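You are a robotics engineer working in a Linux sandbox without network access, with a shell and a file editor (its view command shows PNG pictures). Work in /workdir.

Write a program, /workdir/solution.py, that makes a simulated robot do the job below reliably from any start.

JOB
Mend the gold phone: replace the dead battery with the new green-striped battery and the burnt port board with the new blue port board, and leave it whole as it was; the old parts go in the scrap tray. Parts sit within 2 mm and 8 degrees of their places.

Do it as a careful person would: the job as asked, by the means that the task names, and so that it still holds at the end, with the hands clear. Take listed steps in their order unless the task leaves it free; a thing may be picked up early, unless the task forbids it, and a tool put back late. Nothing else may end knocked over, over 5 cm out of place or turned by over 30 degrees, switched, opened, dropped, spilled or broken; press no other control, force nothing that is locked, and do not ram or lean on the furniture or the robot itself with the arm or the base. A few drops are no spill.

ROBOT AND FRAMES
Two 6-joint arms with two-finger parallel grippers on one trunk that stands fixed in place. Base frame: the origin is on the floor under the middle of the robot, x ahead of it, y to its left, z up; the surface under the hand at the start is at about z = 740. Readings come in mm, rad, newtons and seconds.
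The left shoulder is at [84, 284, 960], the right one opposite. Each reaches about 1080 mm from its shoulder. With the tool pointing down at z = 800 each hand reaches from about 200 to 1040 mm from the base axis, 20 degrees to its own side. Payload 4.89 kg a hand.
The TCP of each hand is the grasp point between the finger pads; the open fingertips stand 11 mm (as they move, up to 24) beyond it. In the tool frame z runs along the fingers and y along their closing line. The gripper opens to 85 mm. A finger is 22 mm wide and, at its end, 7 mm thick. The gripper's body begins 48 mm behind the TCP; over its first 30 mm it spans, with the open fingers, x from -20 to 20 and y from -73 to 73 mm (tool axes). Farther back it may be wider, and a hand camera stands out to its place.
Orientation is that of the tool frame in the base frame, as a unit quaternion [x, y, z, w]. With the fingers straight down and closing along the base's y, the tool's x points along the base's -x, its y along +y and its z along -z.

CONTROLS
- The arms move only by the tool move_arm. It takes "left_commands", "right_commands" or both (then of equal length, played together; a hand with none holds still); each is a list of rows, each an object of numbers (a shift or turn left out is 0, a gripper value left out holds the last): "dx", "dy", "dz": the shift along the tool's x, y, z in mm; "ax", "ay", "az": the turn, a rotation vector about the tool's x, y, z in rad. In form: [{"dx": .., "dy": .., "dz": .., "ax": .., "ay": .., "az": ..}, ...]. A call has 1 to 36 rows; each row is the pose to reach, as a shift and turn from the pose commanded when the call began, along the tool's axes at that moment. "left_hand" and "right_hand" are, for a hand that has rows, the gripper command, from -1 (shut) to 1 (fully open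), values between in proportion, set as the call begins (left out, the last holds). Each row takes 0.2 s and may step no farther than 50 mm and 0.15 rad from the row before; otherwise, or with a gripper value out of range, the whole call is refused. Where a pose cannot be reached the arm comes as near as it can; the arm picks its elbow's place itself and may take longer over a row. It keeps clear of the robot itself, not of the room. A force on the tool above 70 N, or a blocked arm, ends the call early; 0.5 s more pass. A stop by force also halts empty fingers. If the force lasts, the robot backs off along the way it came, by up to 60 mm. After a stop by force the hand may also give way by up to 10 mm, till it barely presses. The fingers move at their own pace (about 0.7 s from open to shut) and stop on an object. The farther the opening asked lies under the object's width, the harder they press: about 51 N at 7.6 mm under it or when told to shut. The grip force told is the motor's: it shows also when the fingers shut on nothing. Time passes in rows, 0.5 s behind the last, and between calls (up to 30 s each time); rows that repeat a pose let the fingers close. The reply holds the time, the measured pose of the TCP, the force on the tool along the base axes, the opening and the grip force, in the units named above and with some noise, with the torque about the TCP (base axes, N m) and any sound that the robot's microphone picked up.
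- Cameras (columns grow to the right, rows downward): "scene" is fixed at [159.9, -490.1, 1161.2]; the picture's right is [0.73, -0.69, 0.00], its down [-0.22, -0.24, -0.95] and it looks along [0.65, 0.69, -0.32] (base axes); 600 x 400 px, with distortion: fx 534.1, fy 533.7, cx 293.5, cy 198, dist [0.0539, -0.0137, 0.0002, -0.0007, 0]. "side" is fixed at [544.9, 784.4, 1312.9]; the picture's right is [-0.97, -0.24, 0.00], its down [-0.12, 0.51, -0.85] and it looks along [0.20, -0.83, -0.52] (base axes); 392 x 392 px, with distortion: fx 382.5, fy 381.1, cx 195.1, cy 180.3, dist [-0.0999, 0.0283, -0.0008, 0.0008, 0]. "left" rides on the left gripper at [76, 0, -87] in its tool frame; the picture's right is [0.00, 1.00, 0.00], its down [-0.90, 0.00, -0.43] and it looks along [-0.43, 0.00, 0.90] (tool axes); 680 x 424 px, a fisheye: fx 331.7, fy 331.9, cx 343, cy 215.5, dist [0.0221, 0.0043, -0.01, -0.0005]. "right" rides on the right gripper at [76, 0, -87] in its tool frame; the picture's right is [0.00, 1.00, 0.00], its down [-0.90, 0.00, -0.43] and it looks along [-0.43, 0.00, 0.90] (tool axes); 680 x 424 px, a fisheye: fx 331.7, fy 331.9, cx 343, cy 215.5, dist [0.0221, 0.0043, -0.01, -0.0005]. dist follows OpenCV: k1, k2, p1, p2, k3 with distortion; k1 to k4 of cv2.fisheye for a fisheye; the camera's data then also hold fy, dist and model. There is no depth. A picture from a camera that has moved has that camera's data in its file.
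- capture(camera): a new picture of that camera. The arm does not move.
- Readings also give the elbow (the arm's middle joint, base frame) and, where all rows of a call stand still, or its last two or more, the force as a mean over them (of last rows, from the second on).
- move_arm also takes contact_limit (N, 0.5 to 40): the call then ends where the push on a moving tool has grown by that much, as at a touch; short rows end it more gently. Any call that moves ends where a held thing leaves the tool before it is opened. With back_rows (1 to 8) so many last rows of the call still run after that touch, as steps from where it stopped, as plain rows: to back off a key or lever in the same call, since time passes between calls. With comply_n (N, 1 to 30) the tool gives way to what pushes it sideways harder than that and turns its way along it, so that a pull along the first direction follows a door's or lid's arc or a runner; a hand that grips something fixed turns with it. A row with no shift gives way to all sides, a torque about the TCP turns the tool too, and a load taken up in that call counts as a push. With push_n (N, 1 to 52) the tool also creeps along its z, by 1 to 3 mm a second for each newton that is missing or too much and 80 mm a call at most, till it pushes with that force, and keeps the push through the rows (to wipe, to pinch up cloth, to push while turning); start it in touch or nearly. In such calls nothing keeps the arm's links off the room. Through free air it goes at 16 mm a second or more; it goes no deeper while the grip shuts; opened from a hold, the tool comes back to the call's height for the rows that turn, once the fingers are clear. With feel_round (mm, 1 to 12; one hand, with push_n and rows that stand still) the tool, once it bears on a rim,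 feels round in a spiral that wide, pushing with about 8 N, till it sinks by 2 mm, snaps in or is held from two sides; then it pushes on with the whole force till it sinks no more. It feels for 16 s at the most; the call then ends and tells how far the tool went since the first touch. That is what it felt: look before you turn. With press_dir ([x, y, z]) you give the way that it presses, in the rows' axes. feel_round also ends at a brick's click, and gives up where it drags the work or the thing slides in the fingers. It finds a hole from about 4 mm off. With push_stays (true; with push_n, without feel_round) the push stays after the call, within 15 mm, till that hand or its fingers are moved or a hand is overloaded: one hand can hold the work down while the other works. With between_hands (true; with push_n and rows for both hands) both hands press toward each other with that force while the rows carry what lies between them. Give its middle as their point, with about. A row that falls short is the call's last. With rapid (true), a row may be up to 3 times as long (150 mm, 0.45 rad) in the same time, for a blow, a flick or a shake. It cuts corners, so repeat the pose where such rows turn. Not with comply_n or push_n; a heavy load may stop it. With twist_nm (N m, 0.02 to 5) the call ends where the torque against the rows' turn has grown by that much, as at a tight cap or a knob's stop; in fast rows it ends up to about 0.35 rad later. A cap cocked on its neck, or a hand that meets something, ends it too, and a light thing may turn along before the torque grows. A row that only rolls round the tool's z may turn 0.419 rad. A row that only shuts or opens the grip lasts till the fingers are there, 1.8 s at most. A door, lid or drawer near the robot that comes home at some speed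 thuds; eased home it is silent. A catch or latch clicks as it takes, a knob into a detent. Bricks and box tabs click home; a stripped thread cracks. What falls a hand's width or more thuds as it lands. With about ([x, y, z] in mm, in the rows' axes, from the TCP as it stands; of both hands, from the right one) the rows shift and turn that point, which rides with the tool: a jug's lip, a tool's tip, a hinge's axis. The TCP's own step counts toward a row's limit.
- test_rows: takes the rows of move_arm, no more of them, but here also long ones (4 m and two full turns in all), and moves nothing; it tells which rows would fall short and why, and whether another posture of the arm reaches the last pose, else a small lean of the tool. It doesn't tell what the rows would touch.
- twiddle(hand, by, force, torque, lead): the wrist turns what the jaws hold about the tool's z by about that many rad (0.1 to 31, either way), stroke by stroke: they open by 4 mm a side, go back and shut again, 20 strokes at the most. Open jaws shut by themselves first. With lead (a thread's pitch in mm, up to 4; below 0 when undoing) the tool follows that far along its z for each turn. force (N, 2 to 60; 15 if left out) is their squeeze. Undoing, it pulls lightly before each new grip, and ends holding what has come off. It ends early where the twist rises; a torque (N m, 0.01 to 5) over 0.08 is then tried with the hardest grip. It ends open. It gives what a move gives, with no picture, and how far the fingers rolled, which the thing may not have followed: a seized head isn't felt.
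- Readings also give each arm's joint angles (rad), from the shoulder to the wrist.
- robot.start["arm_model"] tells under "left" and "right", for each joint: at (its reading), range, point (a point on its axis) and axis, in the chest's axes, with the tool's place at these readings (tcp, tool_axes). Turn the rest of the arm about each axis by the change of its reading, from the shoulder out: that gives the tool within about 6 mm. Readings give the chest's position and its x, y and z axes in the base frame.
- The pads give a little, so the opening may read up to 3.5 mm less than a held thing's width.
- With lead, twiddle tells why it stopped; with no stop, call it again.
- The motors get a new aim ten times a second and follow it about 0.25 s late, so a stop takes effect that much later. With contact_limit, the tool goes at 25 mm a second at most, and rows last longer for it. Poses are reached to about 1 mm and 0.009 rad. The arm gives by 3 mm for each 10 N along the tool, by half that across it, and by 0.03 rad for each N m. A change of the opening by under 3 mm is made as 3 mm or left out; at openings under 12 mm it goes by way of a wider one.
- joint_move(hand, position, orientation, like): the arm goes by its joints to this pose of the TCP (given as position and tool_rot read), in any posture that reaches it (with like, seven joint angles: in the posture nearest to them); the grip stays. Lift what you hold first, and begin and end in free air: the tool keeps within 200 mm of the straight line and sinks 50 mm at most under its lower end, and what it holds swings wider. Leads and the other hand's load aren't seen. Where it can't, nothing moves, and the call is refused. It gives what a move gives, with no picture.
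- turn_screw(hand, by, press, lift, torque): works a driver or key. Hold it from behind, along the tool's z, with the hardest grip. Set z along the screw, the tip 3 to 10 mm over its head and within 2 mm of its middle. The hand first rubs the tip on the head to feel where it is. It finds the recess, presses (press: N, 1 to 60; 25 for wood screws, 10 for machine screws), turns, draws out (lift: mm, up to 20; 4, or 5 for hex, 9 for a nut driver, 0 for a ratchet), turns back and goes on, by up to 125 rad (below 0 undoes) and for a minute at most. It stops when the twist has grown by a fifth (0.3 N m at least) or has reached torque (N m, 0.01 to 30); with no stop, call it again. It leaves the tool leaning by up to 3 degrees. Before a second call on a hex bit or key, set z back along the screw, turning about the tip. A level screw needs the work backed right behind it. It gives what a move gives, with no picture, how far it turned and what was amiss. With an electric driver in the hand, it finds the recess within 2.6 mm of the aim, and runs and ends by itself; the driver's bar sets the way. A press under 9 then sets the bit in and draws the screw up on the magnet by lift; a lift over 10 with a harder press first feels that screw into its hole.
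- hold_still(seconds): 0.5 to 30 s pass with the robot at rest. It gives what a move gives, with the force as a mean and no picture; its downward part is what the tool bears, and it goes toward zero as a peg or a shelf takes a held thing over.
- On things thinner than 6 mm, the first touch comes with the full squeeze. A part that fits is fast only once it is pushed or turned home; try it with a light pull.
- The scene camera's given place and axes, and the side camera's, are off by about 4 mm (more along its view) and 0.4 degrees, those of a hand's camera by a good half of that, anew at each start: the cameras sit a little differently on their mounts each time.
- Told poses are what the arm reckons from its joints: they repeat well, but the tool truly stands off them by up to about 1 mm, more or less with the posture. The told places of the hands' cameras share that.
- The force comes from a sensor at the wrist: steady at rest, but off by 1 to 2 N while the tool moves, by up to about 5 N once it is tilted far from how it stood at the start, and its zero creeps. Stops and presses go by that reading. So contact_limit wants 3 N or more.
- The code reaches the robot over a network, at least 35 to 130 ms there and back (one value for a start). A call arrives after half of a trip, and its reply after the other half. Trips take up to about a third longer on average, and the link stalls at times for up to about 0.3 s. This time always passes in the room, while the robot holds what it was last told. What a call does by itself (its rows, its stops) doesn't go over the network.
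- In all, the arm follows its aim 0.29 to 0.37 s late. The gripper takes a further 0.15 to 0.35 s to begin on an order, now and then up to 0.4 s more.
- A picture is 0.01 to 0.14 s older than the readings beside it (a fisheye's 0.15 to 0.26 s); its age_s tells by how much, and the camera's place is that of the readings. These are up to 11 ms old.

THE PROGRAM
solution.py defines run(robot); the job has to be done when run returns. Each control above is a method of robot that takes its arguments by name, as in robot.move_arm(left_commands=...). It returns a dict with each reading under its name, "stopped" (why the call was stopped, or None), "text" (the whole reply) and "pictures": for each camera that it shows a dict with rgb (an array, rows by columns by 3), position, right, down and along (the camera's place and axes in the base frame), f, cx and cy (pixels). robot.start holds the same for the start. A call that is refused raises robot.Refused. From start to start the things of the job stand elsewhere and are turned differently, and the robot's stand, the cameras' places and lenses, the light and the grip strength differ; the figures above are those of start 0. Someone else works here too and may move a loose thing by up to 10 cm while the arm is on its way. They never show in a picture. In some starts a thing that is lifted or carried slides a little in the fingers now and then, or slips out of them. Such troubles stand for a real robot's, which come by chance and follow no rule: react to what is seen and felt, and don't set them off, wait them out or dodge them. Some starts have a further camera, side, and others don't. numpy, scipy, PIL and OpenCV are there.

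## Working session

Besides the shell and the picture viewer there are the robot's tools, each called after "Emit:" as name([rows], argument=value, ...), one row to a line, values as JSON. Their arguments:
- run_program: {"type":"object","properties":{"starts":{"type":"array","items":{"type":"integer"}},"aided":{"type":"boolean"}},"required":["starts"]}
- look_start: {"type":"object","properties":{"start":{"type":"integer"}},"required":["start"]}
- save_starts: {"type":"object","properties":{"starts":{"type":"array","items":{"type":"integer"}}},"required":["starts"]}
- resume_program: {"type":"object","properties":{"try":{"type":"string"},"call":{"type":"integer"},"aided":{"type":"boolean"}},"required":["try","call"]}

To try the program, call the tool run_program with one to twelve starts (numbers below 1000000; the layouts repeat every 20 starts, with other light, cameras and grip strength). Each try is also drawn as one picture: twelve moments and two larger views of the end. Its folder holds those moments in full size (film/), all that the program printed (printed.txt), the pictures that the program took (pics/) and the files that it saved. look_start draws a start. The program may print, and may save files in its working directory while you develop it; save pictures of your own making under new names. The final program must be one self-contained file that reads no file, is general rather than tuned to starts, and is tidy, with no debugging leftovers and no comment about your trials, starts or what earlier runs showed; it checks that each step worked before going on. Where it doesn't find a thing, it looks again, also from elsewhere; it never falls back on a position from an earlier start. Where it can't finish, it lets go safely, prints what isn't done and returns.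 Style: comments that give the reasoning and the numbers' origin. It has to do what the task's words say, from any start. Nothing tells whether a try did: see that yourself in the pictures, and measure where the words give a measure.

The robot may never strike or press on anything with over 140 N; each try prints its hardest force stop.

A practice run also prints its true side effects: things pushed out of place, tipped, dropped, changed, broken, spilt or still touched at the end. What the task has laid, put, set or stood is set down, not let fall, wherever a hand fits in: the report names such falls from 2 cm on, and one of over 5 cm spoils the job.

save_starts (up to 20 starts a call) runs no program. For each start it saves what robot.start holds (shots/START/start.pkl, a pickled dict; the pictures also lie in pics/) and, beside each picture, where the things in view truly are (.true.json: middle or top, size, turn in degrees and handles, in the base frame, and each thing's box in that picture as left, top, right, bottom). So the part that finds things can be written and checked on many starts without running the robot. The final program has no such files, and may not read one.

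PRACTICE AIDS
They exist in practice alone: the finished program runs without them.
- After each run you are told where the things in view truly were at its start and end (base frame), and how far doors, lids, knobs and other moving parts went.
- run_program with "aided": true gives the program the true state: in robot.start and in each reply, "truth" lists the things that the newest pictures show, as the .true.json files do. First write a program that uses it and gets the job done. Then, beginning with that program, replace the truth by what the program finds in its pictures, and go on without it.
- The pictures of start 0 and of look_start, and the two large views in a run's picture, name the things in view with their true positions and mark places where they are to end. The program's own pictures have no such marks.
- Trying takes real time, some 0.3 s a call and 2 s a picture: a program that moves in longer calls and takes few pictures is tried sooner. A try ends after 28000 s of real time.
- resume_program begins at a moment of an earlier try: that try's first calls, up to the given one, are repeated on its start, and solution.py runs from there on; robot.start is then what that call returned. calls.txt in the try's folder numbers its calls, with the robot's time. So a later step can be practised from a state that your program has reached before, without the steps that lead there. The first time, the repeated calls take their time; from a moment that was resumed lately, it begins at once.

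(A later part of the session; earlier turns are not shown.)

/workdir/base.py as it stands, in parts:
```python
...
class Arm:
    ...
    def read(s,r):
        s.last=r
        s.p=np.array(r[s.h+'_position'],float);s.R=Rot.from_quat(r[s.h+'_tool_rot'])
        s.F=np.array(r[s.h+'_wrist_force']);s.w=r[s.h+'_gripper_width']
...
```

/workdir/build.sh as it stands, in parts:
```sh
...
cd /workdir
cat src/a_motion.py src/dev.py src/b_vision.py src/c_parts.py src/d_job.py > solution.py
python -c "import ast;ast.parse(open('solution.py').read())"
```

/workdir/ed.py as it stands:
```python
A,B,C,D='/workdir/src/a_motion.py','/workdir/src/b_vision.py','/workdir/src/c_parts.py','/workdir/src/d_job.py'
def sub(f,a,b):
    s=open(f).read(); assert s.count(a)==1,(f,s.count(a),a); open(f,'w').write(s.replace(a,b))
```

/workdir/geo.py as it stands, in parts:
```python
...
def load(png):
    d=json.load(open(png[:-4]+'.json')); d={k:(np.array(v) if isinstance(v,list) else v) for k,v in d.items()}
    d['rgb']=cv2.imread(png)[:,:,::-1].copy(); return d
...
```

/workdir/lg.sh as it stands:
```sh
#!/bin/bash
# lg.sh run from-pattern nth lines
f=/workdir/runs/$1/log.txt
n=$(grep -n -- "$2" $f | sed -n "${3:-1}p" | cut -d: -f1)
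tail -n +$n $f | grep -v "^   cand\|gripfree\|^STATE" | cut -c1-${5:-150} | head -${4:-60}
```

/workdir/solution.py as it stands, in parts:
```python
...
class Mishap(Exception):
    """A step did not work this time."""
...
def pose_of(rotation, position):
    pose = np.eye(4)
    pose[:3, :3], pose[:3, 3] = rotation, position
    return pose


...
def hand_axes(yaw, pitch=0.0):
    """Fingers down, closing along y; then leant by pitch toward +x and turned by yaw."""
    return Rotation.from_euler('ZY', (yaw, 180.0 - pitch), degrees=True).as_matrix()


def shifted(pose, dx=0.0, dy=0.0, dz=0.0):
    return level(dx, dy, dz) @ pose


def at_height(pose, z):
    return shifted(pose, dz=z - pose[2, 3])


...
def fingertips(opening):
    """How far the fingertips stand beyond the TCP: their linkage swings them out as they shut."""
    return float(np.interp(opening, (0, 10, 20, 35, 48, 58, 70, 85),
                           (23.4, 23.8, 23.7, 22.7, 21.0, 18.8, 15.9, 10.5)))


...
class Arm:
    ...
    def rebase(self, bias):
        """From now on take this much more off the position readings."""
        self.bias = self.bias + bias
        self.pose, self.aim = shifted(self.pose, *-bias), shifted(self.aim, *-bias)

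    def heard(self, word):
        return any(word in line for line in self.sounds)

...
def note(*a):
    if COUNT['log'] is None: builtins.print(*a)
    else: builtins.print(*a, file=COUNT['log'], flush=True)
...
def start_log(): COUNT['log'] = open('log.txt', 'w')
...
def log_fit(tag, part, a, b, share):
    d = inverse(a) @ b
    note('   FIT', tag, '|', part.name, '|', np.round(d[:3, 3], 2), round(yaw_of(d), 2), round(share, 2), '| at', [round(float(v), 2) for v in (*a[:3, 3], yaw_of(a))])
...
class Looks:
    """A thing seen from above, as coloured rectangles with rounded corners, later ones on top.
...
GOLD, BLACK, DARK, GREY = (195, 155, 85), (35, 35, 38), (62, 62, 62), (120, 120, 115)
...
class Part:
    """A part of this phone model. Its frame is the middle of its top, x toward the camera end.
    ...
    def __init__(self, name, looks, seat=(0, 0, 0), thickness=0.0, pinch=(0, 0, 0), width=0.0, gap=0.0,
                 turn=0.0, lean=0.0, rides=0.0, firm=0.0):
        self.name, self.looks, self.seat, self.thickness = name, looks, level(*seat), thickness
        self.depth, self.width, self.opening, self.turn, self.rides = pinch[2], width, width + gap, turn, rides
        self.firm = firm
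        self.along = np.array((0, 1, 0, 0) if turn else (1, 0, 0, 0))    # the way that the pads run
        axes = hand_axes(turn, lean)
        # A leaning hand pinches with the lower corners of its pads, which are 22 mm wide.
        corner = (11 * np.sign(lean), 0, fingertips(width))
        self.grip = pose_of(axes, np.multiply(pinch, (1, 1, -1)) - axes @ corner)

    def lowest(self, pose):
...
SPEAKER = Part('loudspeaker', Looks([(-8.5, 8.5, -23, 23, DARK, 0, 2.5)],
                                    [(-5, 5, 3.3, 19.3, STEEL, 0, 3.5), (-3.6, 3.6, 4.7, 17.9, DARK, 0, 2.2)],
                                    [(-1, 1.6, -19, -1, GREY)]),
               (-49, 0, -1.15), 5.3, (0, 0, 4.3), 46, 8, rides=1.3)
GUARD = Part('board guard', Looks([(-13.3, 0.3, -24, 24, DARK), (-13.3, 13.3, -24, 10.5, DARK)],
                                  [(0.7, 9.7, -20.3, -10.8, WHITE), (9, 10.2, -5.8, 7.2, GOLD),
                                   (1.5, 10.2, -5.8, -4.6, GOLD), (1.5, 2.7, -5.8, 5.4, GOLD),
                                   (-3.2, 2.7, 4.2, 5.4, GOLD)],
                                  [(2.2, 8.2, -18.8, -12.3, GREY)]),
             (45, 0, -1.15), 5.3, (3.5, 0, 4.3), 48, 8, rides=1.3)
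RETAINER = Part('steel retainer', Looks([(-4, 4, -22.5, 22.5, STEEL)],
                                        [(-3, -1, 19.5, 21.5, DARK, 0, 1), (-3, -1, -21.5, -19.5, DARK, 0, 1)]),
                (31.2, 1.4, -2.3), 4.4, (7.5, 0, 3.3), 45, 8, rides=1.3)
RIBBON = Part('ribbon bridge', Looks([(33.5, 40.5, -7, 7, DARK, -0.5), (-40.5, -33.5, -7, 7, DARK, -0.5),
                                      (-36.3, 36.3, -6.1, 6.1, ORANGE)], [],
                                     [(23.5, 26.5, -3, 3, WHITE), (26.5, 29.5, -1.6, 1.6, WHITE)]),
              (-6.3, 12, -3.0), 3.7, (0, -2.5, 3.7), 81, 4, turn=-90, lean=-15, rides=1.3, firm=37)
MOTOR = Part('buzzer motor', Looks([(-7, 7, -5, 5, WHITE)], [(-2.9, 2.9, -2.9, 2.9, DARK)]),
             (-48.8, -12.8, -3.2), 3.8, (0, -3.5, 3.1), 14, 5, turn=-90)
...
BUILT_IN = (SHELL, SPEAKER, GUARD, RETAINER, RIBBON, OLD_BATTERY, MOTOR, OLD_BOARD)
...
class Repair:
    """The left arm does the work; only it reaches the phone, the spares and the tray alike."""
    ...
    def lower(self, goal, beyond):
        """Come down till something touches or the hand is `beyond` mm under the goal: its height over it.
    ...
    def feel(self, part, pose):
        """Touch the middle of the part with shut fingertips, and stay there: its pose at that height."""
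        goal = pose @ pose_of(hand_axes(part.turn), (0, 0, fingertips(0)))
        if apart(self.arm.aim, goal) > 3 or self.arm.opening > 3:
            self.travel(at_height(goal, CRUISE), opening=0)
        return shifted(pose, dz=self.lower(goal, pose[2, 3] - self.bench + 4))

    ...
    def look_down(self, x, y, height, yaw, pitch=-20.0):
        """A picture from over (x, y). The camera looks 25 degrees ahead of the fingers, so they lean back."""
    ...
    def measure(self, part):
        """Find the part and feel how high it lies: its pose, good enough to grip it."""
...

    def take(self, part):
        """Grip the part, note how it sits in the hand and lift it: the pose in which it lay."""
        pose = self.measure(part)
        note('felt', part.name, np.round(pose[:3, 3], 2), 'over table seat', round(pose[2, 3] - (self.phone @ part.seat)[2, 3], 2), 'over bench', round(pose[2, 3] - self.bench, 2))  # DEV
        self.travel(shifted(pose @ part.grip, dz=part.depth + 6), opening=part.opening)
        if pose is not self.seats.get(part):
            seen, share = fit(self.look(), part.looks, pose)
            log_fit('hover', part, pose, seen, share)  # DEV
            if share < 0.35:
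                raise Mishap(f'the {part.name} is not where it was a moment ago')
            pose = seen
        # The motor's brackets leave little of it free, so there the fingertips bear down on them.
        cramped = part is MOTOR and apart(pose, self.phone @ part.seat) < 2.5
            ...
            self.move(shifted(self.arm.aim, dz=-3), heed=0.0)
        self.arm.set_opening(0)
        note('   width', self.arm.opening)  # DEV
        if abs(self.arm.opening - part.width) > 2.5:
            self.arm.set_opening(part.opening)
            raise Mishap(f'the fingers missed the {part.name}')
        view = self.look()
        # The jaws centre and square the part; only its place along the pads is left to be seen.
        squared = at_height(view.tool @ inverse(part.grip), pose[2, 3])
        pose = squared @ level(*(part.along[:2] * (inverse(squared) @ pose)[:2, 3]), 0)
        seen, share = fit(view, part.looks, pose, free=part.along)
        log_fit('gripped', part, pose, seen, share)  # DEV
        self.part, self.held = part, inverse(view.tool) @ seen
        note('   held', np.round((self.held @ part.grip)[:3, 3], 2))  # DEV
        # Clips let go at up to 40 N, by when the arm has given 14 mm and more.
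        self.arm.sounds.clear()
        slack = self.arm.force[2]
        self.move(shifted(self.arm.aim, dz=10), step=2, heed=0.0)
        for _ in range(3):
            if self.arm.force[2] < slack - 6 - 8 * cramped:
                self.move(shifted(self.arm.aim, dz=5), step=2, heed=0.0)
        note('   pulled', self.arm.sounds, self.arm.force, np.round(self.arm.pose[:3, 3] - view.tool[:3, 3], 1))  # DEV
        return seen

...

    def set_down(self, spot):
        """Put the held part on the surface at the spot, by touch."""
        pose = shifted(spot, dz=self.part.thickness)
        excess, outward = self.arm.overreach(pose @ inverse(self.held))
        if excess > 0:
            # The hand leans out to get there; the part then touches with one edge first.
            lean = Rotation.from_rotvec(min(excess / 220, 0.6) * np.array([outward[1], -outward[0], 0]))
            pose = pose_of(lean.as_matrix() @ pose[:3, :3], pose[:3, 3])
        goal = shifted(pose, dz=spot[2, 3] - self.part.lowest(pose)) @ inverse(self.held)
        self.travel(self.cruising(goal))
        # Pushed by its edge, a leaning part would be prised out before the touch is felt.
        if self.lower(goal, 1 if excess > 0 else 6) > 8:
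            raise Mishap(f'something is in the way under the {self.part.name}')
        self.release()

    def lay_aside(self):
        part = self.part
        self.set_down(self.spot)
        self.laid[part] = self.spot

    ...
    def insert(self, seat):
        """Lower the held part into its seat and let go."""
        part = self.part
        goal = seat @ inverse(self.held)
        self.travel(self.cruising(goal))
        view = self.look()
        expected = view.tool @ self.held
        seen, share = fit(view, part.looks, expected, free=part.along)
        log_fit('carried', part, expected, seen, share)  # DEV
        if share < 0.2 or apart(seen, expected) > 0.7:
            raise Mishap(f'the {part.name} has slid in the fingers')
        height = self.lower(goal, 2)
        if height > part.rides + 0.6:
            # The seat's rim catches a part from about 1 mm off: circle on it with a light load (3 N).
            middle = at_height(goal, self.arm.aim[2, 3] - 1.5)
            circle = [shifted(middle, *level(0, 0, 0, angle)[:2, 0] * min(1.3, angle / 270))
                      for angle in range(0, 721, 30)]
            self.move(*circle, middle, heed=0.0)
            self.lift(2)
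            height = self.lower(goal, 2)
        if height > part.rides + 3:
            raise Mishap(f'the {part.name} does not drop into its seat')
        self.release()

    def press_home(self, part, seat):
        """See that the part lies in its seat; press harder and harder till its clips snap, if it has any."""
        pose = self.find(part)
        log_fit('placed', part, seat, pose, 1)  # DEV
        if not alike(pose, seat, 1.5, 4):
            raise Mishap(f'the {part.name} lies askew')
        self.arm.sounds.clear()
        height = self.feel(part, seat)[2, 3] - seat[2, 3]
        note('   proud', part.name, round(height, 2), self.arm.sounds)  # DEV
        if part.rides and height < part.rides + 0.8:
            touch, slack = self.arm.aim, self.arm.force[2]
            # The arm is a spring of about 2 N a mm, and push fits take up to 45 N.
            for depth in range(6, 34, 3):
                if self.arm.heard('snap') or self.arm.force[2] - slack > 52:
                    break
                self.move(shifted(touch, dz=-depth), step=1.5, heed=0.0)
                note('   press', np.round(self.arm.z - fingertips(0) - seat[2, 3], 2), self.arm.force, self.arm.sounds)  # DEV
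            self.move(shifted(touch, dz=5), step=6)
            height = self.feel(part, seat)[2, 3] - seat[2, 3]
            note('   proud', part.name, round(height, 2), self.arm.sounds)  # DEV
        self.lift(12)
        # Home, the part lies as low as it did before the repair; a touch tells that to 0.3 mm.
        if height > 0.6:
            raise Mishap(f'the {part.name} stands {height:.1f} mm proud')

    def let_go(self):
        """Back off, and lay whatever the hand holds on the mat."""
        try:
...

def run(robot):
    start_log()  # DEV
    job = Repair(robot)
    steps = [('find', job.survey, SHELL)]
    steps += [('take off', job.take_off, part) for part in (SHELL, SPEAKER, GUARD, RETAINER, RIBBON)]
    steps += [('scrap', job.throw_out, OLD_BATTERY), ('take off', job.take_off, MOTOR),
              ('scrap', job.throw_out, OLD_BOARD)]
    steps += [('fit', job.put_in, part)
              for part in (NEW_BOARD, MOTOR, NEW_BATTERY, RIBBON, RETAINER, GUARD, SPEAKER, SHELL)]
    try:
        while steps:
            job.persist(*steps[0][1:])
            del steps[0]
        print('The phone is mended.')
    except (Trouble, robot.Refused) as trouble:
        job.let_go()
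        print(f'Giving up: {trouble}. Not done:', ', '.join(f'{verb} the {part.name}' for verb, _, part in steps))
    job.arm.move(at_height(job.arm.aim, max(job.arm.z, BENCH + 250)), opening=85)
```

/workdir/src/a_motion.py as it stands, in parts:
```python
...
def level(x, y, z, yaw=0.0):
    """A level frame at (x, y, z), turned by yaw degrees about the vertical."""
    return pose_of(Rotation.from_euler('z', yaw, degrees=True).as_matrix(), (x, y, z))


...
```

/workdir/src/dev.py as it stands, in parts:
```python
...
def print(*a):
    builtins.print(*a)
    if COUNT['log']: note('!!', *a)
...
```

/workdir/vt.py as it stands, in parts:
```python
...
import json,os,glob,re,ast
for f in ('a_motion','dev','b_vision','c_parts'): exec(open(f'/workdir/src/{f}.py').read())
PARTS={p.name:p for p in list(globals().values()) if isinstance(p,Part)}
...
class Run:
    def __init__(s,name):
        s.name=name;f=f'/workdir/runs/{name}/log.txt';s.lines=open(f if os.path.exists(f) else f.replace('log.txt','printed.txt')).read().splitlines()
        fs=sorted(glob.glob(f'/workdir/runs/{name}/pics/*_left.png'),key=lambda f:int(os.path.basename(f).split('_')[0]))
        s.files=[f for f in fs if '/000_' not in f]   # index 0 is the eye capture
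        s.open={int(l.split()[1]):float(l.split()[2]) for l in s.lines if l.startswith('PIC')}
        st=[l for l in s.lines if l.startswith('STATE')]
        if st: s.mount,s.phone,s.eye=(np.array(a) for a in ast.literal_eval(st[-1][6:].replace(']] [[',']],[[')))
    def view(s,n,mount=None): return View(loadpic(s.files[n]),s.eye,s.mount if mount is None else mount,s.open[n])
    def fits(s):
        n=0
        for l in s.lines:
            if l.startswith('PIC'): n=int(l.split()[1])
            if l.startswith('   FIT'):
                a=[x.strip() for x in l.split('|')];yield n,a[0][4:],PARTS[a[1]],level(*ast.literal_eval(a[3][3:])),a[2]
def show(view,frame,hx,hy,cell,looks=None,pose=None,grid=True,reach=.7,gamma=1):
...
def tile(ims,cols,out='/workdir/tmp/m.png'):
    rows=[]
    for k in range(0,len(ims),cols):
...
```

```bash
cd /workdir && python - <<'EOF'
from vt import *
R=Run('032_start3')
ims=[show(R.view(68),level(518.4,327,744.2),50,16,.16),show(R.view(75),level(691.8,212.6,744.1,2.8),50,16,.16),show(R.view(76),level(691.8,212.6,744.1,2.8),50,16,.16),show(R.view(85),level(519,326,744.2),50,16,.16),show(R.view(86),level(519,326,744.2),50,16,.16),cv2.imread(R.files[74])]
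tile(ims,6)
EOF
./lg.sh 032_start3 'put_in board guard' 1 75 165 | grep -v '^find'
```

```text
===== put_in board guard
PIC 120 85.2 [601.4 297.7 932.4] 1144.8
PIC 121 85.2 [566.6 146.9 797.5] 1147.9
felt board guard [524.89 146.73 745.8 ] over table seat -24.85 over bench 5.3
PIC 122 56.5 [528.2 147.  773.1] 1150.9
   FIT hover | board guard | [0.18 0.06 0.  ] -0.02 0.82 | at [524.89, 146.73, 745.8, 0.4]
   lower [ 0.38  0.2  -0.2 ] [0.11 0.   0.08] [ 0.4 -0.5  0.8]
   width 48.0
PIC 123 48.0 [528.8 146.6 762.5] 1157.5
   FIT gripped | board guard | [-0.3  0.   0. ] -0.0 0.77 | at [525.07, 146.8, 745.8, 0.34]
   held [ 0.55 -0.   -0.06]
   pulled [] [ 0.4 -0.2  0.3] [-0.2  0.1 10. ]
    mv 1161.8 [789.  147.2 798.7] -> [788.2, 146.5, 798.4] F [ 0.  -0.3  0.8] w 36.8 {} stopped in row 11 (left hand): the held thing left the tool; the commanded po
!! the board guard slipped out of the fingers; trying again
PIC 124 84.8 [601.2 296.6 932.6] 1167.4
PIC 125 84.8 [785.3 187.7 797.3] 1172.0
PIC 126 84.8 [814.4 158.2 797.3] 1177.7
   lower [-0.25  0.27  3.18] [0.1  0.24 0.27] [ 0.3 -0.2  1.1]
PIC 127 84.8 [813.8 156.3 797.7] 1187.7
felt board guard [773.88 152.36 776.6 ] over table seat 5.95 over bench 36.1
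PIC 128 56.0 [777.2 152.9 803.4] 1190.5
   FIT hover | board guard | [-0.49  0.23  0.  ] -1.14 0.47 | at [773.88, 152.36, 776.6, 6.65]
   lower [ 0.2   0.25 -0.5 ] [ 0.24 -0.22  0.22] [ 0.5 -0.3  0.9]
   width 48.0
PIC 129 48.0 [777.1 153.1 793. ] 1197.5
   FIT gripped | board guard | [-0.11 -0.   -0.  ] -0.0 0.38 | at [773.3, 153.1, 776.6, 5.74]
   held [ 0.4   0.   -0.15]
   pulled [] [ 0.6 -0.1  0.5] [ 0.2 -1.6  9.8]
   lower [0.08 0.13 4.15] [ 0.11  0.   -0.18] [ 0.2 -0.1  0.9]
PIC 130 85.2 [566.3 147.4 797.4] 1215.3
felt board guard [525.73 147.01 745.8 ] over table seat -24.85 over bench 5.3
PIC 131 56.5 [529.7 147.  772.9] 1218.0
   FIT hover | board guard | [0.22 0.45 0.  ] 0.01 0.94 | at [525.73, 147.01, 745.8, -0.62]
   lower [-0.11 -0.6  -0.8 ] [0.   0.11 0.03] [ 0.5 -0.3  0.7]
   width 48.0
PIC 132 48.0 [529.6 146.7 761.9] 1225.1
   FIT gripped | board guard | [-0.06  0.    0.  ] -0.0 0.85 | at [525.95, 147.04, 745.8, -0.56]
   held [ 0.18 -0.   -0.74]
   pulled [] [ 0.6 -0.2  0.6] [-0.1 -0.4 10. ]
    mv 1229.3 [788.6 147.2 798.1] -> [787.4, 146.9, 799.0] F [ 0.3 -0.2  0.9] w 33.2 {} stopped in row 11 (left hand): the held thing left the tool; the commanded po
!! the board guard slipped out of the fingers; trying again
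PIC 133 84.8 [601.4 297.  931.9] 1234.8
PIC 134 84.8 [785.4 188.5 797.6] 1239.4
PIC 135 84.8 [741.3 129.8 972.3] 1247.4
PIC 136 84.8 [699.7  71.6 972.6] 1254.7
PIC 137 84.8 [798.6 164.  797.8] 1262.3
   lower [-0.06  0.1  -0.1 ] [-0.11 -0.11  0.04] [0.6 0.  1.4]
PIC 138 85.2 [795.8 159.1 797.6] 1273.6
felt board guard [753.81 159.26 773.9 ] over table seat 3.25 over bench 33.4
PIC 139 56.5 [757.5 158.8 800.9] 1276.7
   FIT hover | board guard | [-0.09  0.02  0.  ] 0.22 0.87 | at [753.81, 159.26, 773.9, -0.24]
   lower [-0.38 -0.55 -1.3 ] [ 0.34  0.34 -0.32] [0.3 0.1 0.5]
   width 48.0
PIC 140 48.0 [756.7 158.7 790.7] 1283.9
   FIT gripped | board guard | [ 0.48 -0.    0.  ] -0.0 0.71 | at [753.72, 158.98, 773.9, -0.29]
   held [-0.96  0.   -0.04]
   pulled [] [0.4 0.1 0.4] [-0.3 -0.2  9.2]
   lower [ 0.04 -0.67  0.74] [ 0.11 -0.11  0.16] [0.5 0.3 0.3]
PIC 141 85.2 [566.2 146.1 797.1] 1301.2
felt board guard [524.51 147.46 745.8 ] over table seat -24.85 over bench 5.3
PIC 142 56.5 [528.3 147.2 772.5] 1304.2
   FIT hover | board guard | [-0.12  0.25  0.  ] 0.06 0.96 | at [524.51, 147.46, 745.8, 0.56]
   lower [ 0.46 -0.12 -0.  ] [-0.23  0.11 -0.05] [ 0.3 -0.4  0.5]
   width 48.0
PIC 143 48.0 [528.2 147.6 762.6] 1310.7
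   FIT gripped | board guard | [0.28 0.   0.  ] -0.0 0.88 | at [524.39, 147.55, 745.8, 0.62]
   held [0.14 0.   0.26]
   pulled [] [ 0.3 -0.1  0. ] [ 0.1 -0.   9.8]
```

View /workdir/tmp/m.png

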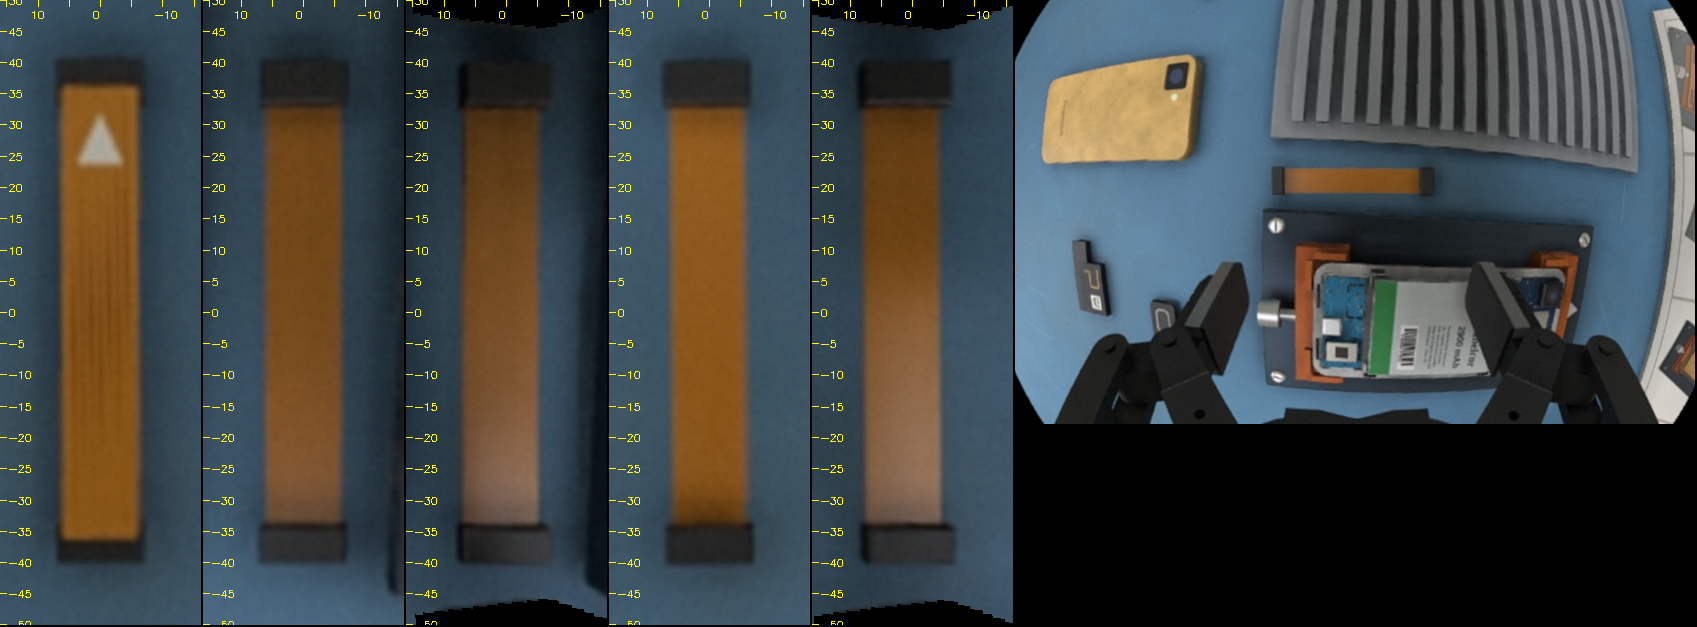

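```bash
cd /workdir && python - <<'EOF'
import glob,re,pickle,numpy as np
for f in sorted(glob.glob('runs/03[02]_start*/log.txt')):
    L=open(f).read().splitlines();out=[]
    for i,l in enumerate(L):
        if l.startswith('   proud') and (i+1==len(L) or not L[i+1].startswith(('   press','   lower'))):
            if not any(k in l for k in('port','motor','battery')) and not l.endswith("['heard: snap']"): out.append(l)
    F=[float(re.findall(r'[-\d.]+',l.split('[')[1])[2]) for l in L if l.startswith('   press') and 'snap' in l]
    print(f[5:16],out,F)
s=pickle.load(open('shots/0/start.pkl','rb'));m=s['arm_model']['left']
for k in('at','range','point','axis'): print(k,np.round(m[k],2).tolist())
EOF
grep -n "=====\|^eye" runs/032_start0/log.txt; grep -A1 "===== throw_out burnt" runs/032_start0/log.txt; grep "^felt" runs/032_start0/log.txt | cut -c1-70
```

```text
030_start10 [] [10.6, 10.3, 15.7, 11.1, 39.7]
030_start11 [] [17.4, 10.5, 22.9, 17.6, 33.7]
030_start12 [] [11.1, 14.3, 28.0, 12.2, 39.9]
030_start13 [] [11.1, 11.0, 28.3, 16.3, 41.1]
030_start14 [] []
030_start15 [] [11.0, 10.6, 15.6, 10.5, 45.8]
030_start16 [] [9.4, 9.4, 15.9, 10.4, 20.7]
030_start17 [] [9.8, 16.7, 28.9, 11.1, 39.7]
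032_start0/ [] [14.5, 10.9, 28.8, 11.1, 34.6]
032_start14 [] [10.6, 10.2, 15.5, 11.2, 27.5]
032_start18 [] [9.2, 9.5, 15.1, 10.4, 33.2]
032_start19 [] [8.1, 10.0, 27.5, 11.1, 33.3]
032_start2/ [] [15.5, 9.2, 21.5, 10.0, 32.3]
032_start3/ ['   proud ribbon bridge -0.2 []', "   proud steel retainer 1.3 ['heard: snap', 'heard: pop']", '   proud loudspeaker 3.8 []', '   proud loudspeaker 3.7 []', '   proud loudspeaker 3.3 []', '   proud loudspeaker 3.3 []'] [34.7, 12.1, 11.0, 27.7]
032_start6/ [] [10.0, 9.9, 22.2, 10.9, 28.0]
032_start7/ [] [9.9, 10.9, 27.8, 11.7, 40.0]
at [-0.17, 0.27, 0.0, 1.45, 1.72, 1.57, -0.17]
range [[-2.97, 2.97], [-1.66, 1.95], [0.0, 0.0], [0.03, 2.86], [-1.15, 4.76], [-2.97, 2.97], [-3.05, 3.05]]
point [[60.0, 420.0, 0.0], [83.7, 284.1, 0.0], [83.7, 284.1, 0.0], [173.5, 432.7, 409.4], [555.5, 499.4, 351.7], [577.3, 374.3, 351.7], [675.8, 391.1, 251.6]]
axis [[0.0, 0.0, -1.0], [-0.17, 0.99, 0.0], [0.0, 0.0, 0.0], [-0.17, 0.99, 0.0], [0.17, -0.99, 0.0], [0.99, 0.17, -0.0], [0.0, 0.0, 1.0]]
1:===== survey gold back shell
28:eye [ 75.67   0.04 -87.09] [-0.88 -0.3   0.  ]
69:===== take_off gold back shell
84:===== take_off loudspeaker
99:===== take_off board guard
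114:===== take_off steel retainer
129:===== take_off ribbon bridge
144:===== throw_out dead battery
172:===== take_off buzzer motor
190:===== throw_out burnt port board
218:===== put_in blue port board
248:===== put_in buzzer motor
275:===== put_in green-striped battery
305:===== put_in ribbon bridge
334:===== put_in steel retainer
362:===== put_in board guard
393:===== put_in loudspeaker
421:===== put_in gold back shell
===== throw_out burnt port board
PIC 41 85.2 [601.  297.2 932.5] 419.5
felt gold back shell [739.73 147.04 771.4 ] over table seat 0.1 over b
felt loudspeaker [690.73 147.02 770.1 ] over table seat -0.05 over ben
felt board guard [784.73 147.07 770.2 ] over table seat 0.05 over benc
felt steel retainer [770.92 148.46 769.1 ] over table seat 0.1 over be
felt ribbon bridge [733.42 159.04 768.4 ] over table seat 0.1 over ben
felt dead battery [733.73 147.04 767.6 ] over table seat 0.1 over benc
felt buzzer motor [690.93 134.22 767.9 ] over table seat -0.2 over ben
felt burnt port board [690.93 147.02 767.9 ] over table seat -0.0 over
felt blue port board [651.4  -62.91 757.7 ] over table seat -10.2 over
felt buzzer motor [593.62 180.74 743.8 ] over table seat -24.3 over be
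felt green-striped battery [666.69  28.21 757.5 ] over table seat -10.
felt ribbon bridge [518.44 324.36 743.7 ] over table seat -24.6 over b
felt steel retainer [601.74 341.58 744.4 ] over table seat -24.6 over 
felt board guard [524.52 146.76 745.3 ] over table seat -24.85 over be
felt loudspeaker [584.55 126.15 745.3 ] over table seat -24.85 over be
felt gold back shell [543.3  248.39 748.15] over table seat -23.15 ove
```

```bash
cd /workdir && cp solution.py tmp/solution_032.py && python - <<'EOF'
from ed import *
sub(C,'''        axes = hand_axes(turn, lean)
        # A leaning hand pinches with the lower corners of its pads, which are 22 mm wide.
        corner = (11 * np.sign(lean), 0, fingertips(width))
        self.grip = pose_of(axes, np.multiply(pinch, (1, 1, -1)) - axes @ corner)
''','''        self.pinch, self.lean = pinch, lean

    def grip(self, lean):
        """The tool's pose in its frame. A leaning hand pinches with the lower corners of its 22 mm pads."""
        axes = hand_axes(self.turn, lean)
        corner = (11 * np.sign(lean), 0, fingertips(self.width))
        return pose_of(axes, np.multiply(self.pinch, (1, 1, -1)) - axes @ corner)
''')
s=open(D).read()
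s=s.replace('''    def take(self, part):''','''    def take(self, part, lean=None):''').replace('''        pose = self.measure(part)
''','''        pose, grip = self.measure(part), part.grip(part.lean if lean is None else lean)
''').replace('part.grip)','grip)').replace('part.grip,','grip,')
open(D,'w').write(s)
sub(D,'''    def set_down(self, spot):
        """Put the held part on the surface at the spot, by touch."""
        pose = shifted(spot, dz=self.part.thickness)
''','''    def set_down(self, spot, roll=0):
        """Put the held part on the surface at the spot, by touch; `roll` turns it about the jaws' line."""
        pose = shifted(spot, dz=self.part.thickness) @ pose_of(Rotation.from_euler('y', -roll, degrees=True).as_matrix(), 0)
''')
sub(D,"else 6) > 8:","else 6) > 8 + roll / 10:")
sub(D,'''        height = self.lower(goal, 2)
        if height > part.rides + 0.6:''','''        self.arm.sounds.clear()
        height = self.lower(goal, 2)
        if height > part.rides + 0.6:''')
sub(D,'''        self.arm.sounds.clear()
        height = self.feel(part, seat)''','''        height = self.feel(part, seat)''')
sub(D,'''            raise Mishap(f'the {part.name} stands {height:.1f} mm proud')
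''','''            raise Mishap(f'the {part.name} stands {height:.1f} mm proud')
        if part.rides and not self.arm.heard('snap'):
            raise Mishap(f'the {part.name} has not snapped in')
''')
EOF
cat > mkexp.py <<'EOF'
# mkexp.py RUN expfile : solution.py = library + restore(robot) + experiment
import sys,re
L=open(f'runs/{sys.argv[1]}/log.txt').read().splitlines()
st=[l for l in L if l.startswith('STATE')][-1][6:].replace(']] [[',']],[[')
b=[l for l in L if l.startswith('eye')][-1].split('[')[2].strip('] ').split()
felt={}
for l in L:
    m=re.match(r'felt (.*?) \[(.*?)\]',l)
    if m and m[1] not in felt: felt[m[1]]=[float(x) for x in m[2].split()]
src=''.join(open(f'src/{f}.py').read() for f in('a_motion','dev','b_vision','c_parts','d_job')).replace('def run(robot)','def whole(robot)')
src+=f'''
def restore(robot):
    start_log()
    robot.start.setdefault('arm_model', {{'left': {{'point': [(60, 420)]}}, 'right': {{'point': [(60, -420)]}}}})
    job = Repair(robot)
    job.mount, job.phone, job.eye = (np.array(a) for a in ({st}))
    job.arm.rebase(np.array(({",".join(b)})))
    job.bench = job.phone[2, 3] - 31.3
    felt = {felt}
    job.places = {{p: job.phone @ p.seat for p in BUILT_IN}}
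    job.seats = {{p: at_height(job.phone @ p.seat, felt[p.name][2]) for p in BUILT_IN if p.name in felt}}
    note('STATE', job.mount.tolist(), job.phone.tolist(), job.eye.tolist())
    return job
'''+open(sys.argv[2]).read()
open('solution.py','w').write(src)
EOF
cat > src/exp.py <<'EOF'
def run(robot):
    job = restore(robot)
    at = {RIBBON: (518.4, 324.4), RETAINER: (601.7, 341.6), GUARD: (524.5, 146.8), SPEAKER: (584.5, 126.1), MOTOR: (593.6, 180.7)}
    for p, (x, y) in at.items():
        job.places[p] = job.laid[p] = level(x, y, job.bench + p.thickness)
    for k, p in enumerate(at):
        try:
            note('=====', p.name)
            job.take(p)
            job.spot = level(520 + 70 * (k % 2), 470 - 0 * k, job.bench, -90 - p.turn) if k < 2 else level(*((520, 390), (590, 390), (560, 320))[k - 2], job.bench, -90 - p.turn)
            job.lay_aside()
            half = p.looks.half[1 if p.turn else 0]
            u = -3 if p is GUARD else half - 3
            p.pinch = (0, -u, p.depth) if p.turn else (u, 0, p.depth)
            job.take(p, -60)
            turn = p.turn
            # same thing in a frame whose y is the jaws' line
            L = p.width
            q = Part(p.name, Looks([(-half, half, -L / 2, L / 2, DARK)]), thickness=p.thickness, width=L, gap=p.opening - L)
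            job.part, job.held = q, job.held @ level(0, 0, 0, turn)
            job.set_down(job.spot @ level(0, 0, 0, turn), roll=100)
            job.look_down(*job.places[q][:2, 3], 165, -90)
            log_fit('rolled', p, job.places[q], job.places[q], 1)
        except (Mishap, Trouble) as e:
            print(e); job.let_go()
EOF
python mkexp.py 032_start0 src/exp.py; grep -n " 41[0-9]\.[0-9] s" runs/032_start0/calls.txt
```

```text
216:216 412.1 s move_arm
217:217 413.8 s move_arm
218:218 415.0 s move_arm
219:219 419.5 s move_arm
220:220 419.6 s capture
```

Emit:
resume_program(try="032_start0", call=220)

```text
start 0: the program ran to its end; ended at 733 s after 192 calls; force stops 0; side effects: none; picture: runs/033_start0/film.png
truly, at the start (base frame, mm): green-striped battery middle [670.0, 27.0, 755.0], turned -100.0 degrees; blue port board middle [650.0, -64.0, 755.0], turned -100.0 degrees; phone mid frame middle [739.0, 147.0, 765.0], turned -90.0 degrees; gold back shell middle [739.0, 147.0, 767.0], turned -90.0 degrees; scrap top [825.0, -62.0, 744.0], turned -112.0 degrees; rubber press pad middle [677.0, -382.0, 757.0], turned -90.0 degrees; ribbed rest middle [759.0, 347.0, 745.0], turned -90.0 degrees; new display middle [572.0, -382.0, 753.0], turned 180.0 degrees; display rest middle [622.0, -382.0, 746.0], turned -90.0 degrees; spares rest middle [658.0, -19.0, 746.0], turned -100.0 degrees; yellow sim card middle [681.0, 575.0, 753.0], turned -90.0 degrees; coin motor middle [754.0, 567.0, 755.0], turned -90.0 degrees; scrap tray middle [825.0, -62.0, 752.0], turned -112.0 degrees; white torch module middle [754.0, 619.0, 755.0], turned -90.0 degrees; steel board shield middle [831.0, 575.0, 755.0], turned -90.0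 degrees; ringer speaker middle [681.0, 647.0, 755.0], turned -90.0 degrees
truly, at the end (base frame, mm): green-striped battery middle [670.0, 27.0, 755.0], turned -100.0 degrees; blue port board middle [650.0, -64.0, 755.0], turned -100.0 degrees; steel buzzer motor middle [559.0, 317.0, 745.0], turned -90.0 degrees; phone mid frame middle [739.0, 147.0, 765.0], turned -90.0 degrees; orange ribbon bridge middle [487.0, 512.0, 742.0], turned 19.0 degrees; steel retainer middle [588.0, 465.0, 744.0], turned 179.0 degrees; black board guard middle [519.0, 366.0, 743.0], turned -175.0 degrees; loudspeaker unit middle [588.0, 373.0, 743.0], turned 178.0 degrees; gold back shell middle [459.0, 215.0, 744.0], turned -89.0 degrees; dead battery middle [819.0, -77.0, 746.0], turned -113.0 degrees; burnt port board middle [690.0, 147.0, 766.0], turned -91.0 degrees; scrap top [825.0, -62.0, 744.0], turned -112.0 degrees; ribbed rest middle [759.0, 347.0, 745.0], turned -90.0 degrees; spares rest middle [658.0, -19.0, 746.0], turned -100.0 degrees; yellow sim card middle [681.0, 575.0, 753.0], turned -90.0 degrees; new display middle [572.0, -382.0, 753.0], turned 180.0 degrees
```

```bash
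cd /workdir && grep -v "cand\|^STATE\|^find" runs/033_start0/log.txt | cut -c1-170; python - <<'EOF'
from vt import *
R=Run('033_start0');R.files=[None]*(len(R.open)+1-len(R.files))+R.files if len(R.files)<len(R.open)+1 else R.files
ims=[]
for n,tag,part,pose,res in R.fits():
    if tag=='rolled': ims.append(show(R.view(n),at_height(pose,745),45,50,.2))
ims.append(cv2.imread(R.files[-1]))
tile(ims,3)
EOF
```

```text
===== ribbon bridge
PIC 1 85.2 [518.2 282.6 796.9] 427.5
felt ribbon bridge [518.73 324.12 743.7 ] over table seat -24.6 over bench 3.7
PIC 2 85.2 [518.6 329.  763.9] 430.3
   FIT hover | ribbon bridge | [-0.06 -0.36  0.  ] 0.05 0.96 | at [518.73, 324.12, 743.7, 0.34]
   lower [-0.26 -0.19 -0.28] [-0.05 -0.06  0.1 ] [-1.1  0.1 -0.3]
   width 80.8
PIC 3 80.8 [519.2 328.9 754.7] 437.8
   FIT gripped | ribbon bridge | [0.   0.46 0.  ] 0.0 0.97 | at [518.95, 323.76, 743.7, 0.31]
   held [0.38 0.   0.53]
   pulled [] [-1.  -0.6 -1.3] [-0.3  0.   9.2]
   lower [0.08 0.37 0.11] [-0.54  0.03 -0.24] [-1.  -0.2 -0.2]
PIC 4 85.2 [519.1 429.2 797.2] 454.6
felt ribbon bridge [520.15 470.5  743.7 ] over table seat -24.6 over bench 3.7
PIC 5 85.2 [520.1 461.7 764.4] 458.1
   FIT hover | ribbon bridge | [-0.84  0.02  0.  ] 0.08 0.87 | at [520.15, 470.5, 743.7, -0.27]
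   lower [-0.    0.02 -0.4 ] [-0.09 -0.24 -0.05] [-2.6 -1.1 -1.3]
   width 80.8
PIC 6 80.8 [519.4 461.5 755.4] 465.2
   FIT gripped | ribbon bridge | [0.   0.06 0.  ] 0.0 0.84 | at [519.51, 470.52, 743.7, -0.24]
   held [0.24 0.   0.03]
   pulled [] [-2.6 -1.2 -2.5] [-0.4 -0.2 10. ]
   lower [-0.42  0.32  4.11] [ 0.23 -0.08  0.03] [ 0.8 -0.6  5.1]
PIC 7 85.2 [519.1 428.8 797.8] 483.8
   FIT rolled | ribbon bridge | [0. 0. 0.] -0.0 1 | at [519.6, 470.34, 747.69, -89.97]
===== steel retainer
PIC 8 85.2 [643.2 340.9 797.8] 488.4
felt steel retainer [601.84 341.47 744.4 ] over table seat -24.6 over bench 4.4
PIC 9 53.2 [609.7 341.7 772.1] 491.2
   FIT hover | steel retainer | [ 0.28 -0.02  0.  ] 0.18 1.0 | at [601.84, 341.47, 744.4, 0.15]
   lower [ 0.06  0.1  -0.09] [-0.11 -0.    0.02] [-0.6  0.1  0.8]
   width 44.9
PIC 10 44.9 [609.5 341.6 761.5] 498.7
   FIT gripped | steel retainer | [ 0.02 -0.    0.  ] 0.0 0.98 | at [602.12, 341.59, 744.4, 0.29]
   held [-0.04 -0.   -0.86]
   pulled [] [-0.4  0.8  0.2] [-0.3  0.1  9.8]
   lower [ 0.08 -0.14  0.07] [-0.08  0.08  0.32] [-0.5  0.2  0.6]
PIC 11 84.8 [590.3 428.2 797.1] 517.4
felt steel retainer [589.96 470.19 744.4 ] over table seat -24.6 over bench 4.4
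PIC 12 52.8 [589.9 456.  770.7] 520.6
   FIT hover | steel retainer | [ 0.11 -0.31  0.  ] -0.27 1.0 | at [589.96, 470.19, 744.4, -89.95]
   lower [ 0.09  0.15 -0.62] [ 0.2  -0.17  0.03] [-2.5 -0.9 -2.2]
   width 44.9
PIC 13 44.9 [589.2 456.6 760.8] 527.9
   FIT gripped | steel retainer | [-0.64  0.    0.  ] -0.0 1.0 | at [589.31, 470.08, 744.4, -90.2]
   held [ 0.52  0.   -0.33]
   pulled [] [-2.7 -1.1 -2.9] [-0.2 -0.3  9.8]
   lower [-0.42  0.11 10.08] [ 0.13  0.22 -0.34] [0.9 0.6 4.1]
PIC 14 85.2 [589.1 428.3 797.5] 546.3
   FIT rolled | steel retainer | [0. 0. 0.] 0.0 1 | at [589.43, 470.13, 754.33, -90.34]
===== board guard
PIC 15 85.2 [566.3 146.4 795.9] 551.0
felt board guard [524.73 146.88 745.3 ] over table seat -24.85 over bench 5.3
PIC 16 55.9 [528.7 146.8 771.5] 553.8
   FIT hover | board guard | [-0.04  0.07  0.  ] 0.31 0.85 | at [524.73, 146.88, 745.3, -0.04]
   lower [ 0.5   0.13 -0.3 ] [ 0.23 -0.23 -0.15] [-0.4  0.4  0.3]
   width 48.0
PIC 17 48.0 [528.7 147.  761.8] 561.2
   FIT gripped | board guard | [ 0.45 -0.    0.  ] -0.0 0.82 | at [524.69, 146.64, 745.3, 0.55]
   held [-0.11 -0.   -0.22]
   pulled [] [-0.2  0.4 -0.9] [-0.2  0.1  9.7]
   lower [-0.42  0.49  0.12] [ 0.16  0.32 -0.32] [-0.3  0.3  0.2]
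PIC 18 85.2 [519.2 349.3 797.3] 580.5
felt board guard [519.7  390.73 745.3 ] over table seat -24.85 over bench 5.3
PIC 19 56.4 [519.9 380.8 771.2] 583.8
   FIT hover | board guard | [ 0.2  -0.28  0.  ] 0.21 0.92 | at [519.7, 390.73, 745.3, -90.13]
   lower [ 0.64 -0.44 -0.83] [-0.2   0.21  0.04] [-2.7 -1.2 -2.2]
   width 48.0
PIC 20 48.0 [519.4 381.2 760.5] 591.1
   FIT gripped | board guard | [-0.88  0.   -0.  ] -0.0 0.9 | at [519.16, 390.53, 745.3, -89.81]
   held [ 0.62 -0.    0.16]
   pulled [] [-2.5 -1.4 -3. ] [ 0.2 -0.1  9.9]
   lower [-0.02  0.3   4.09] [0.13 0.29 0.33] [0.7 0.5 4.2]
PIC 21 85.2 [520.3 349.1 797.2] 608.8
   FIT rolled | board guard | [0. 0. 0.] 0.0 1 | at [520.04, 390.32, 749.22, -89.67]
===== loudspeaker
PIC 22 85.2 [625.3 125.6 798. ] 613.5
felt loudspeaker [584.63 126.27 745.3 ] over table seat -24.85 over bench 5.3
PIC 23 54.4 [584.4 125.7 772.9] 616.5
   FIT hover | loudspeaker | [-0.01  0.13  0.  ] 0.14 0.99 | at [584.63, 126.27, 745.3, 0.08]
   lower [ 0.36  0.11 -1.06] [-0.12  0.23  0.13] [-0.3  0.1  0.3]
   width 46.0
PIC 24 46.0 [585.  126.4 761.4] 624.1
   FIT gripped | loudspeaker | [0.13 0.   0.  ] -0.0 0.91 | at [584.62, 126.36, 745.3, 0.32]
   held [ 0.44  0.   -1.06]
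   pulled [] [-0.8  0.3 -0.5] [-0.4 -0.2 10.2]
   lower [ 0.18 -0.06  0.2 ] [-0.08 -0.24  0.16] [-0.7  0.4  0.6]
PIC 25 85.2 [589.9 348.9 797.4] 643.1
felt loudspeaker [590.41 390.   745.3 ] over table seat -24.85 over bench 5.3
PIC 26 54.4 [590.8 371.1 771.7] 646.3
   FIT hover | loudspeaker | [ 0.27 -0.76  0.  ] 0.29 0.94 | at [590.41, 390.0, 745.3, -89.92]
   lower [0.21 0.38 0.04] [0.02 0.11 0.25] [-2.6 -1.2 -2.6]
   width 46.0
PIC 27 46.0 [590.1 371.5 761.3] 653.7
   FIT gripped | loudspeaker | [-0.21 -0.    0.  ] -0.0 0.88 | at [590.06, 389.73, 745.3, -89.6]
   held [-0.04 -0.   -0.06]
   pulled [] [-3.  -1.1 -3. ] [-0.4 -0.1  9.3]
   lower [-0.32  0.4   1.94] [-0.1  -0.16 -0.2 ] [ 0.9 -0.1  4.4]
PIC 28 85.2 [589.9 349.  796.7] 673.0
   FIT rolled | loudspeaker | [0. 0. 0.] 0.0 1 | at [589.66, 390.37, 747.22, -90.2]
===== buzzer motor
PIC 29 85.2 [594.2 139.1 797.1] 676.3
felt buzzer motor [593.44 180.7  743.8 ] over table seat -24.3 over bench 3.8
PIC 30 19.2 [593.4 177.5 773.8] 679.0
   FIT hover | buzzer motor | [ 0.27 -0.05  0.  ] -1.07 1.0 | at [593.44, 180.7, 743.8, 0.6]
   lower [ 0.1  -0.15 -0.66] [-0.08 -0.08 -0.34] [-0.8  0.4  0.6]
   width 13.9
PIC 31 13.9 [593.8 176.9 763.8] 686.2
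   FIT gripped | buzzer motor | [ 0.   -0.07  0.  ] 0.0 1.0 | at [594.04, 180.65, 743.8, -0.85]
   held [-0.16  0.   -0.68]
   pulled [] [-0.5  0.3 -0.4] [ 0.2 -0.2 10.5]
   lower [0.18 0.04 0.02] [0.   0.16 0.08] [-0.4  0.6  1.4]
PIC 32 85.2 [559.9 279.4 797.8] 703.4
felt buzzer motor [560.48 319.95 743.8 ] over table seat -24.3 over bench 3.8
PIC 33 19.2 [560.5 302.7 771.3] 706.5
   FIT hover | buzzer motor | [-0.73  0.21  0.  ] -0.2 1.0 | at [560.48, 319.95, 743.8, 0.36]
   lower [-0.12 -0.07 -0.31] [-0.13 -0.02  0.2 ] [-2.6 -1.3 -2. ]
   width 13.9
PIC 34 13.9 [559.7 302.9 761.9] 713.9
   FIT gripped | buzzer motor | [0.   0.11 0.  ] 0.0 0.89 | at [559.71, 320.15, 743.8, 0.39]
   held [ 0.22  0.   -0.1 ]
   pulled [] [-2.6 -1.4 -2.7] [ 0.2 -0.4  9.5]
   lower [ 0.38 -0.16  7.83] [0.23 0.28 0.07] [0.1 0.1 4.4]
PIC 35 85.2 [560.2 278.3 796.9] 732.7
   FIT rolled | buzzer motor | [0. 0. 0.] 0.0 1 | at [560.34, 319.89, 751.49, -89.93]
```

View /workdir/tmp/m.png

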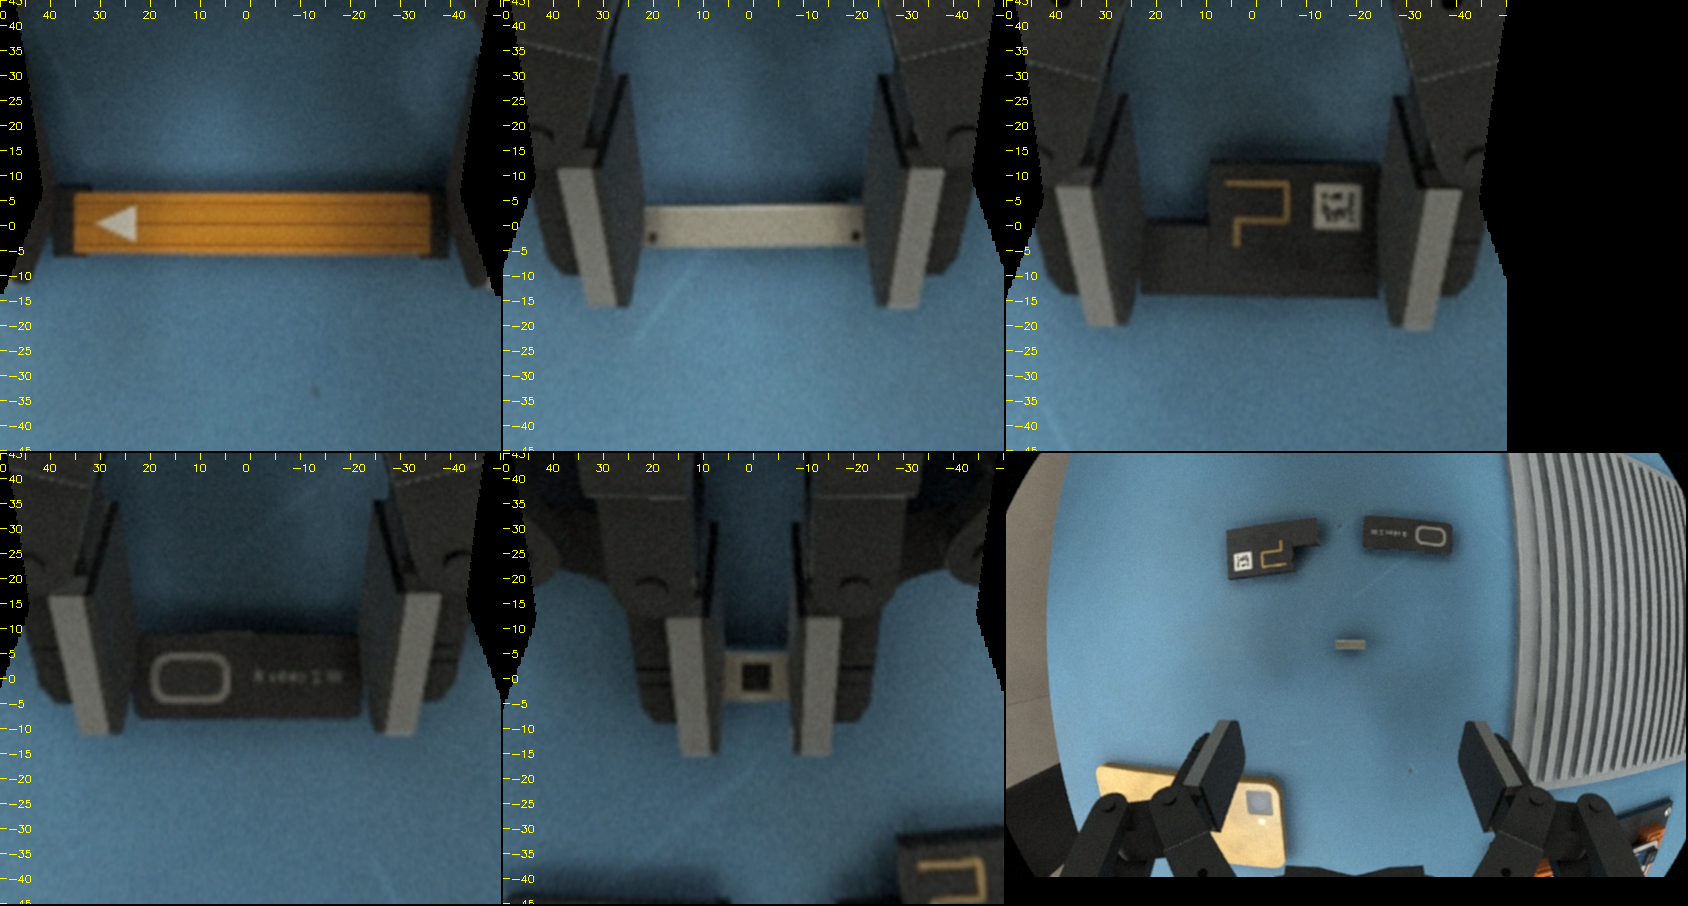

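```bash
cd /workdir && ls runs/033_start0/pics | grep -c left.png; ls runs/033_start0/pics | head -6; ls runs/033_start0/film | head -3; sed -i "s/        s.open={int/        s.files=s.files if len(fs)>len(s.files) and 0 else s.files\n        s.open={int/" vt.py; python - <<'EOF'
s=open('vt.py').read()
s=s.replace("        s.files=s.files if len(fs)>len(s.files) and 0 else s.files\n","").replace("        st=[l for l","        s.files=([None]+fs)[-len(s.open)-1:]\n        st=[l for l")
open('vt.py','w').write(s)
from vt import *
R=Run('033_start0')
ims=[]
for n,tag,part,pose,res in R.fits():
    if tag=='rolled': ims.append(show(R.view(n),at_height(pose,745),45,50,.25))
tile(ims,5)
EOF
```

```text
37
258_left.json
258_left.png
262_left.json
262_left.png
264_left.json
264_left.png
00_0s.png
01_32s.png
02_64s.png
```

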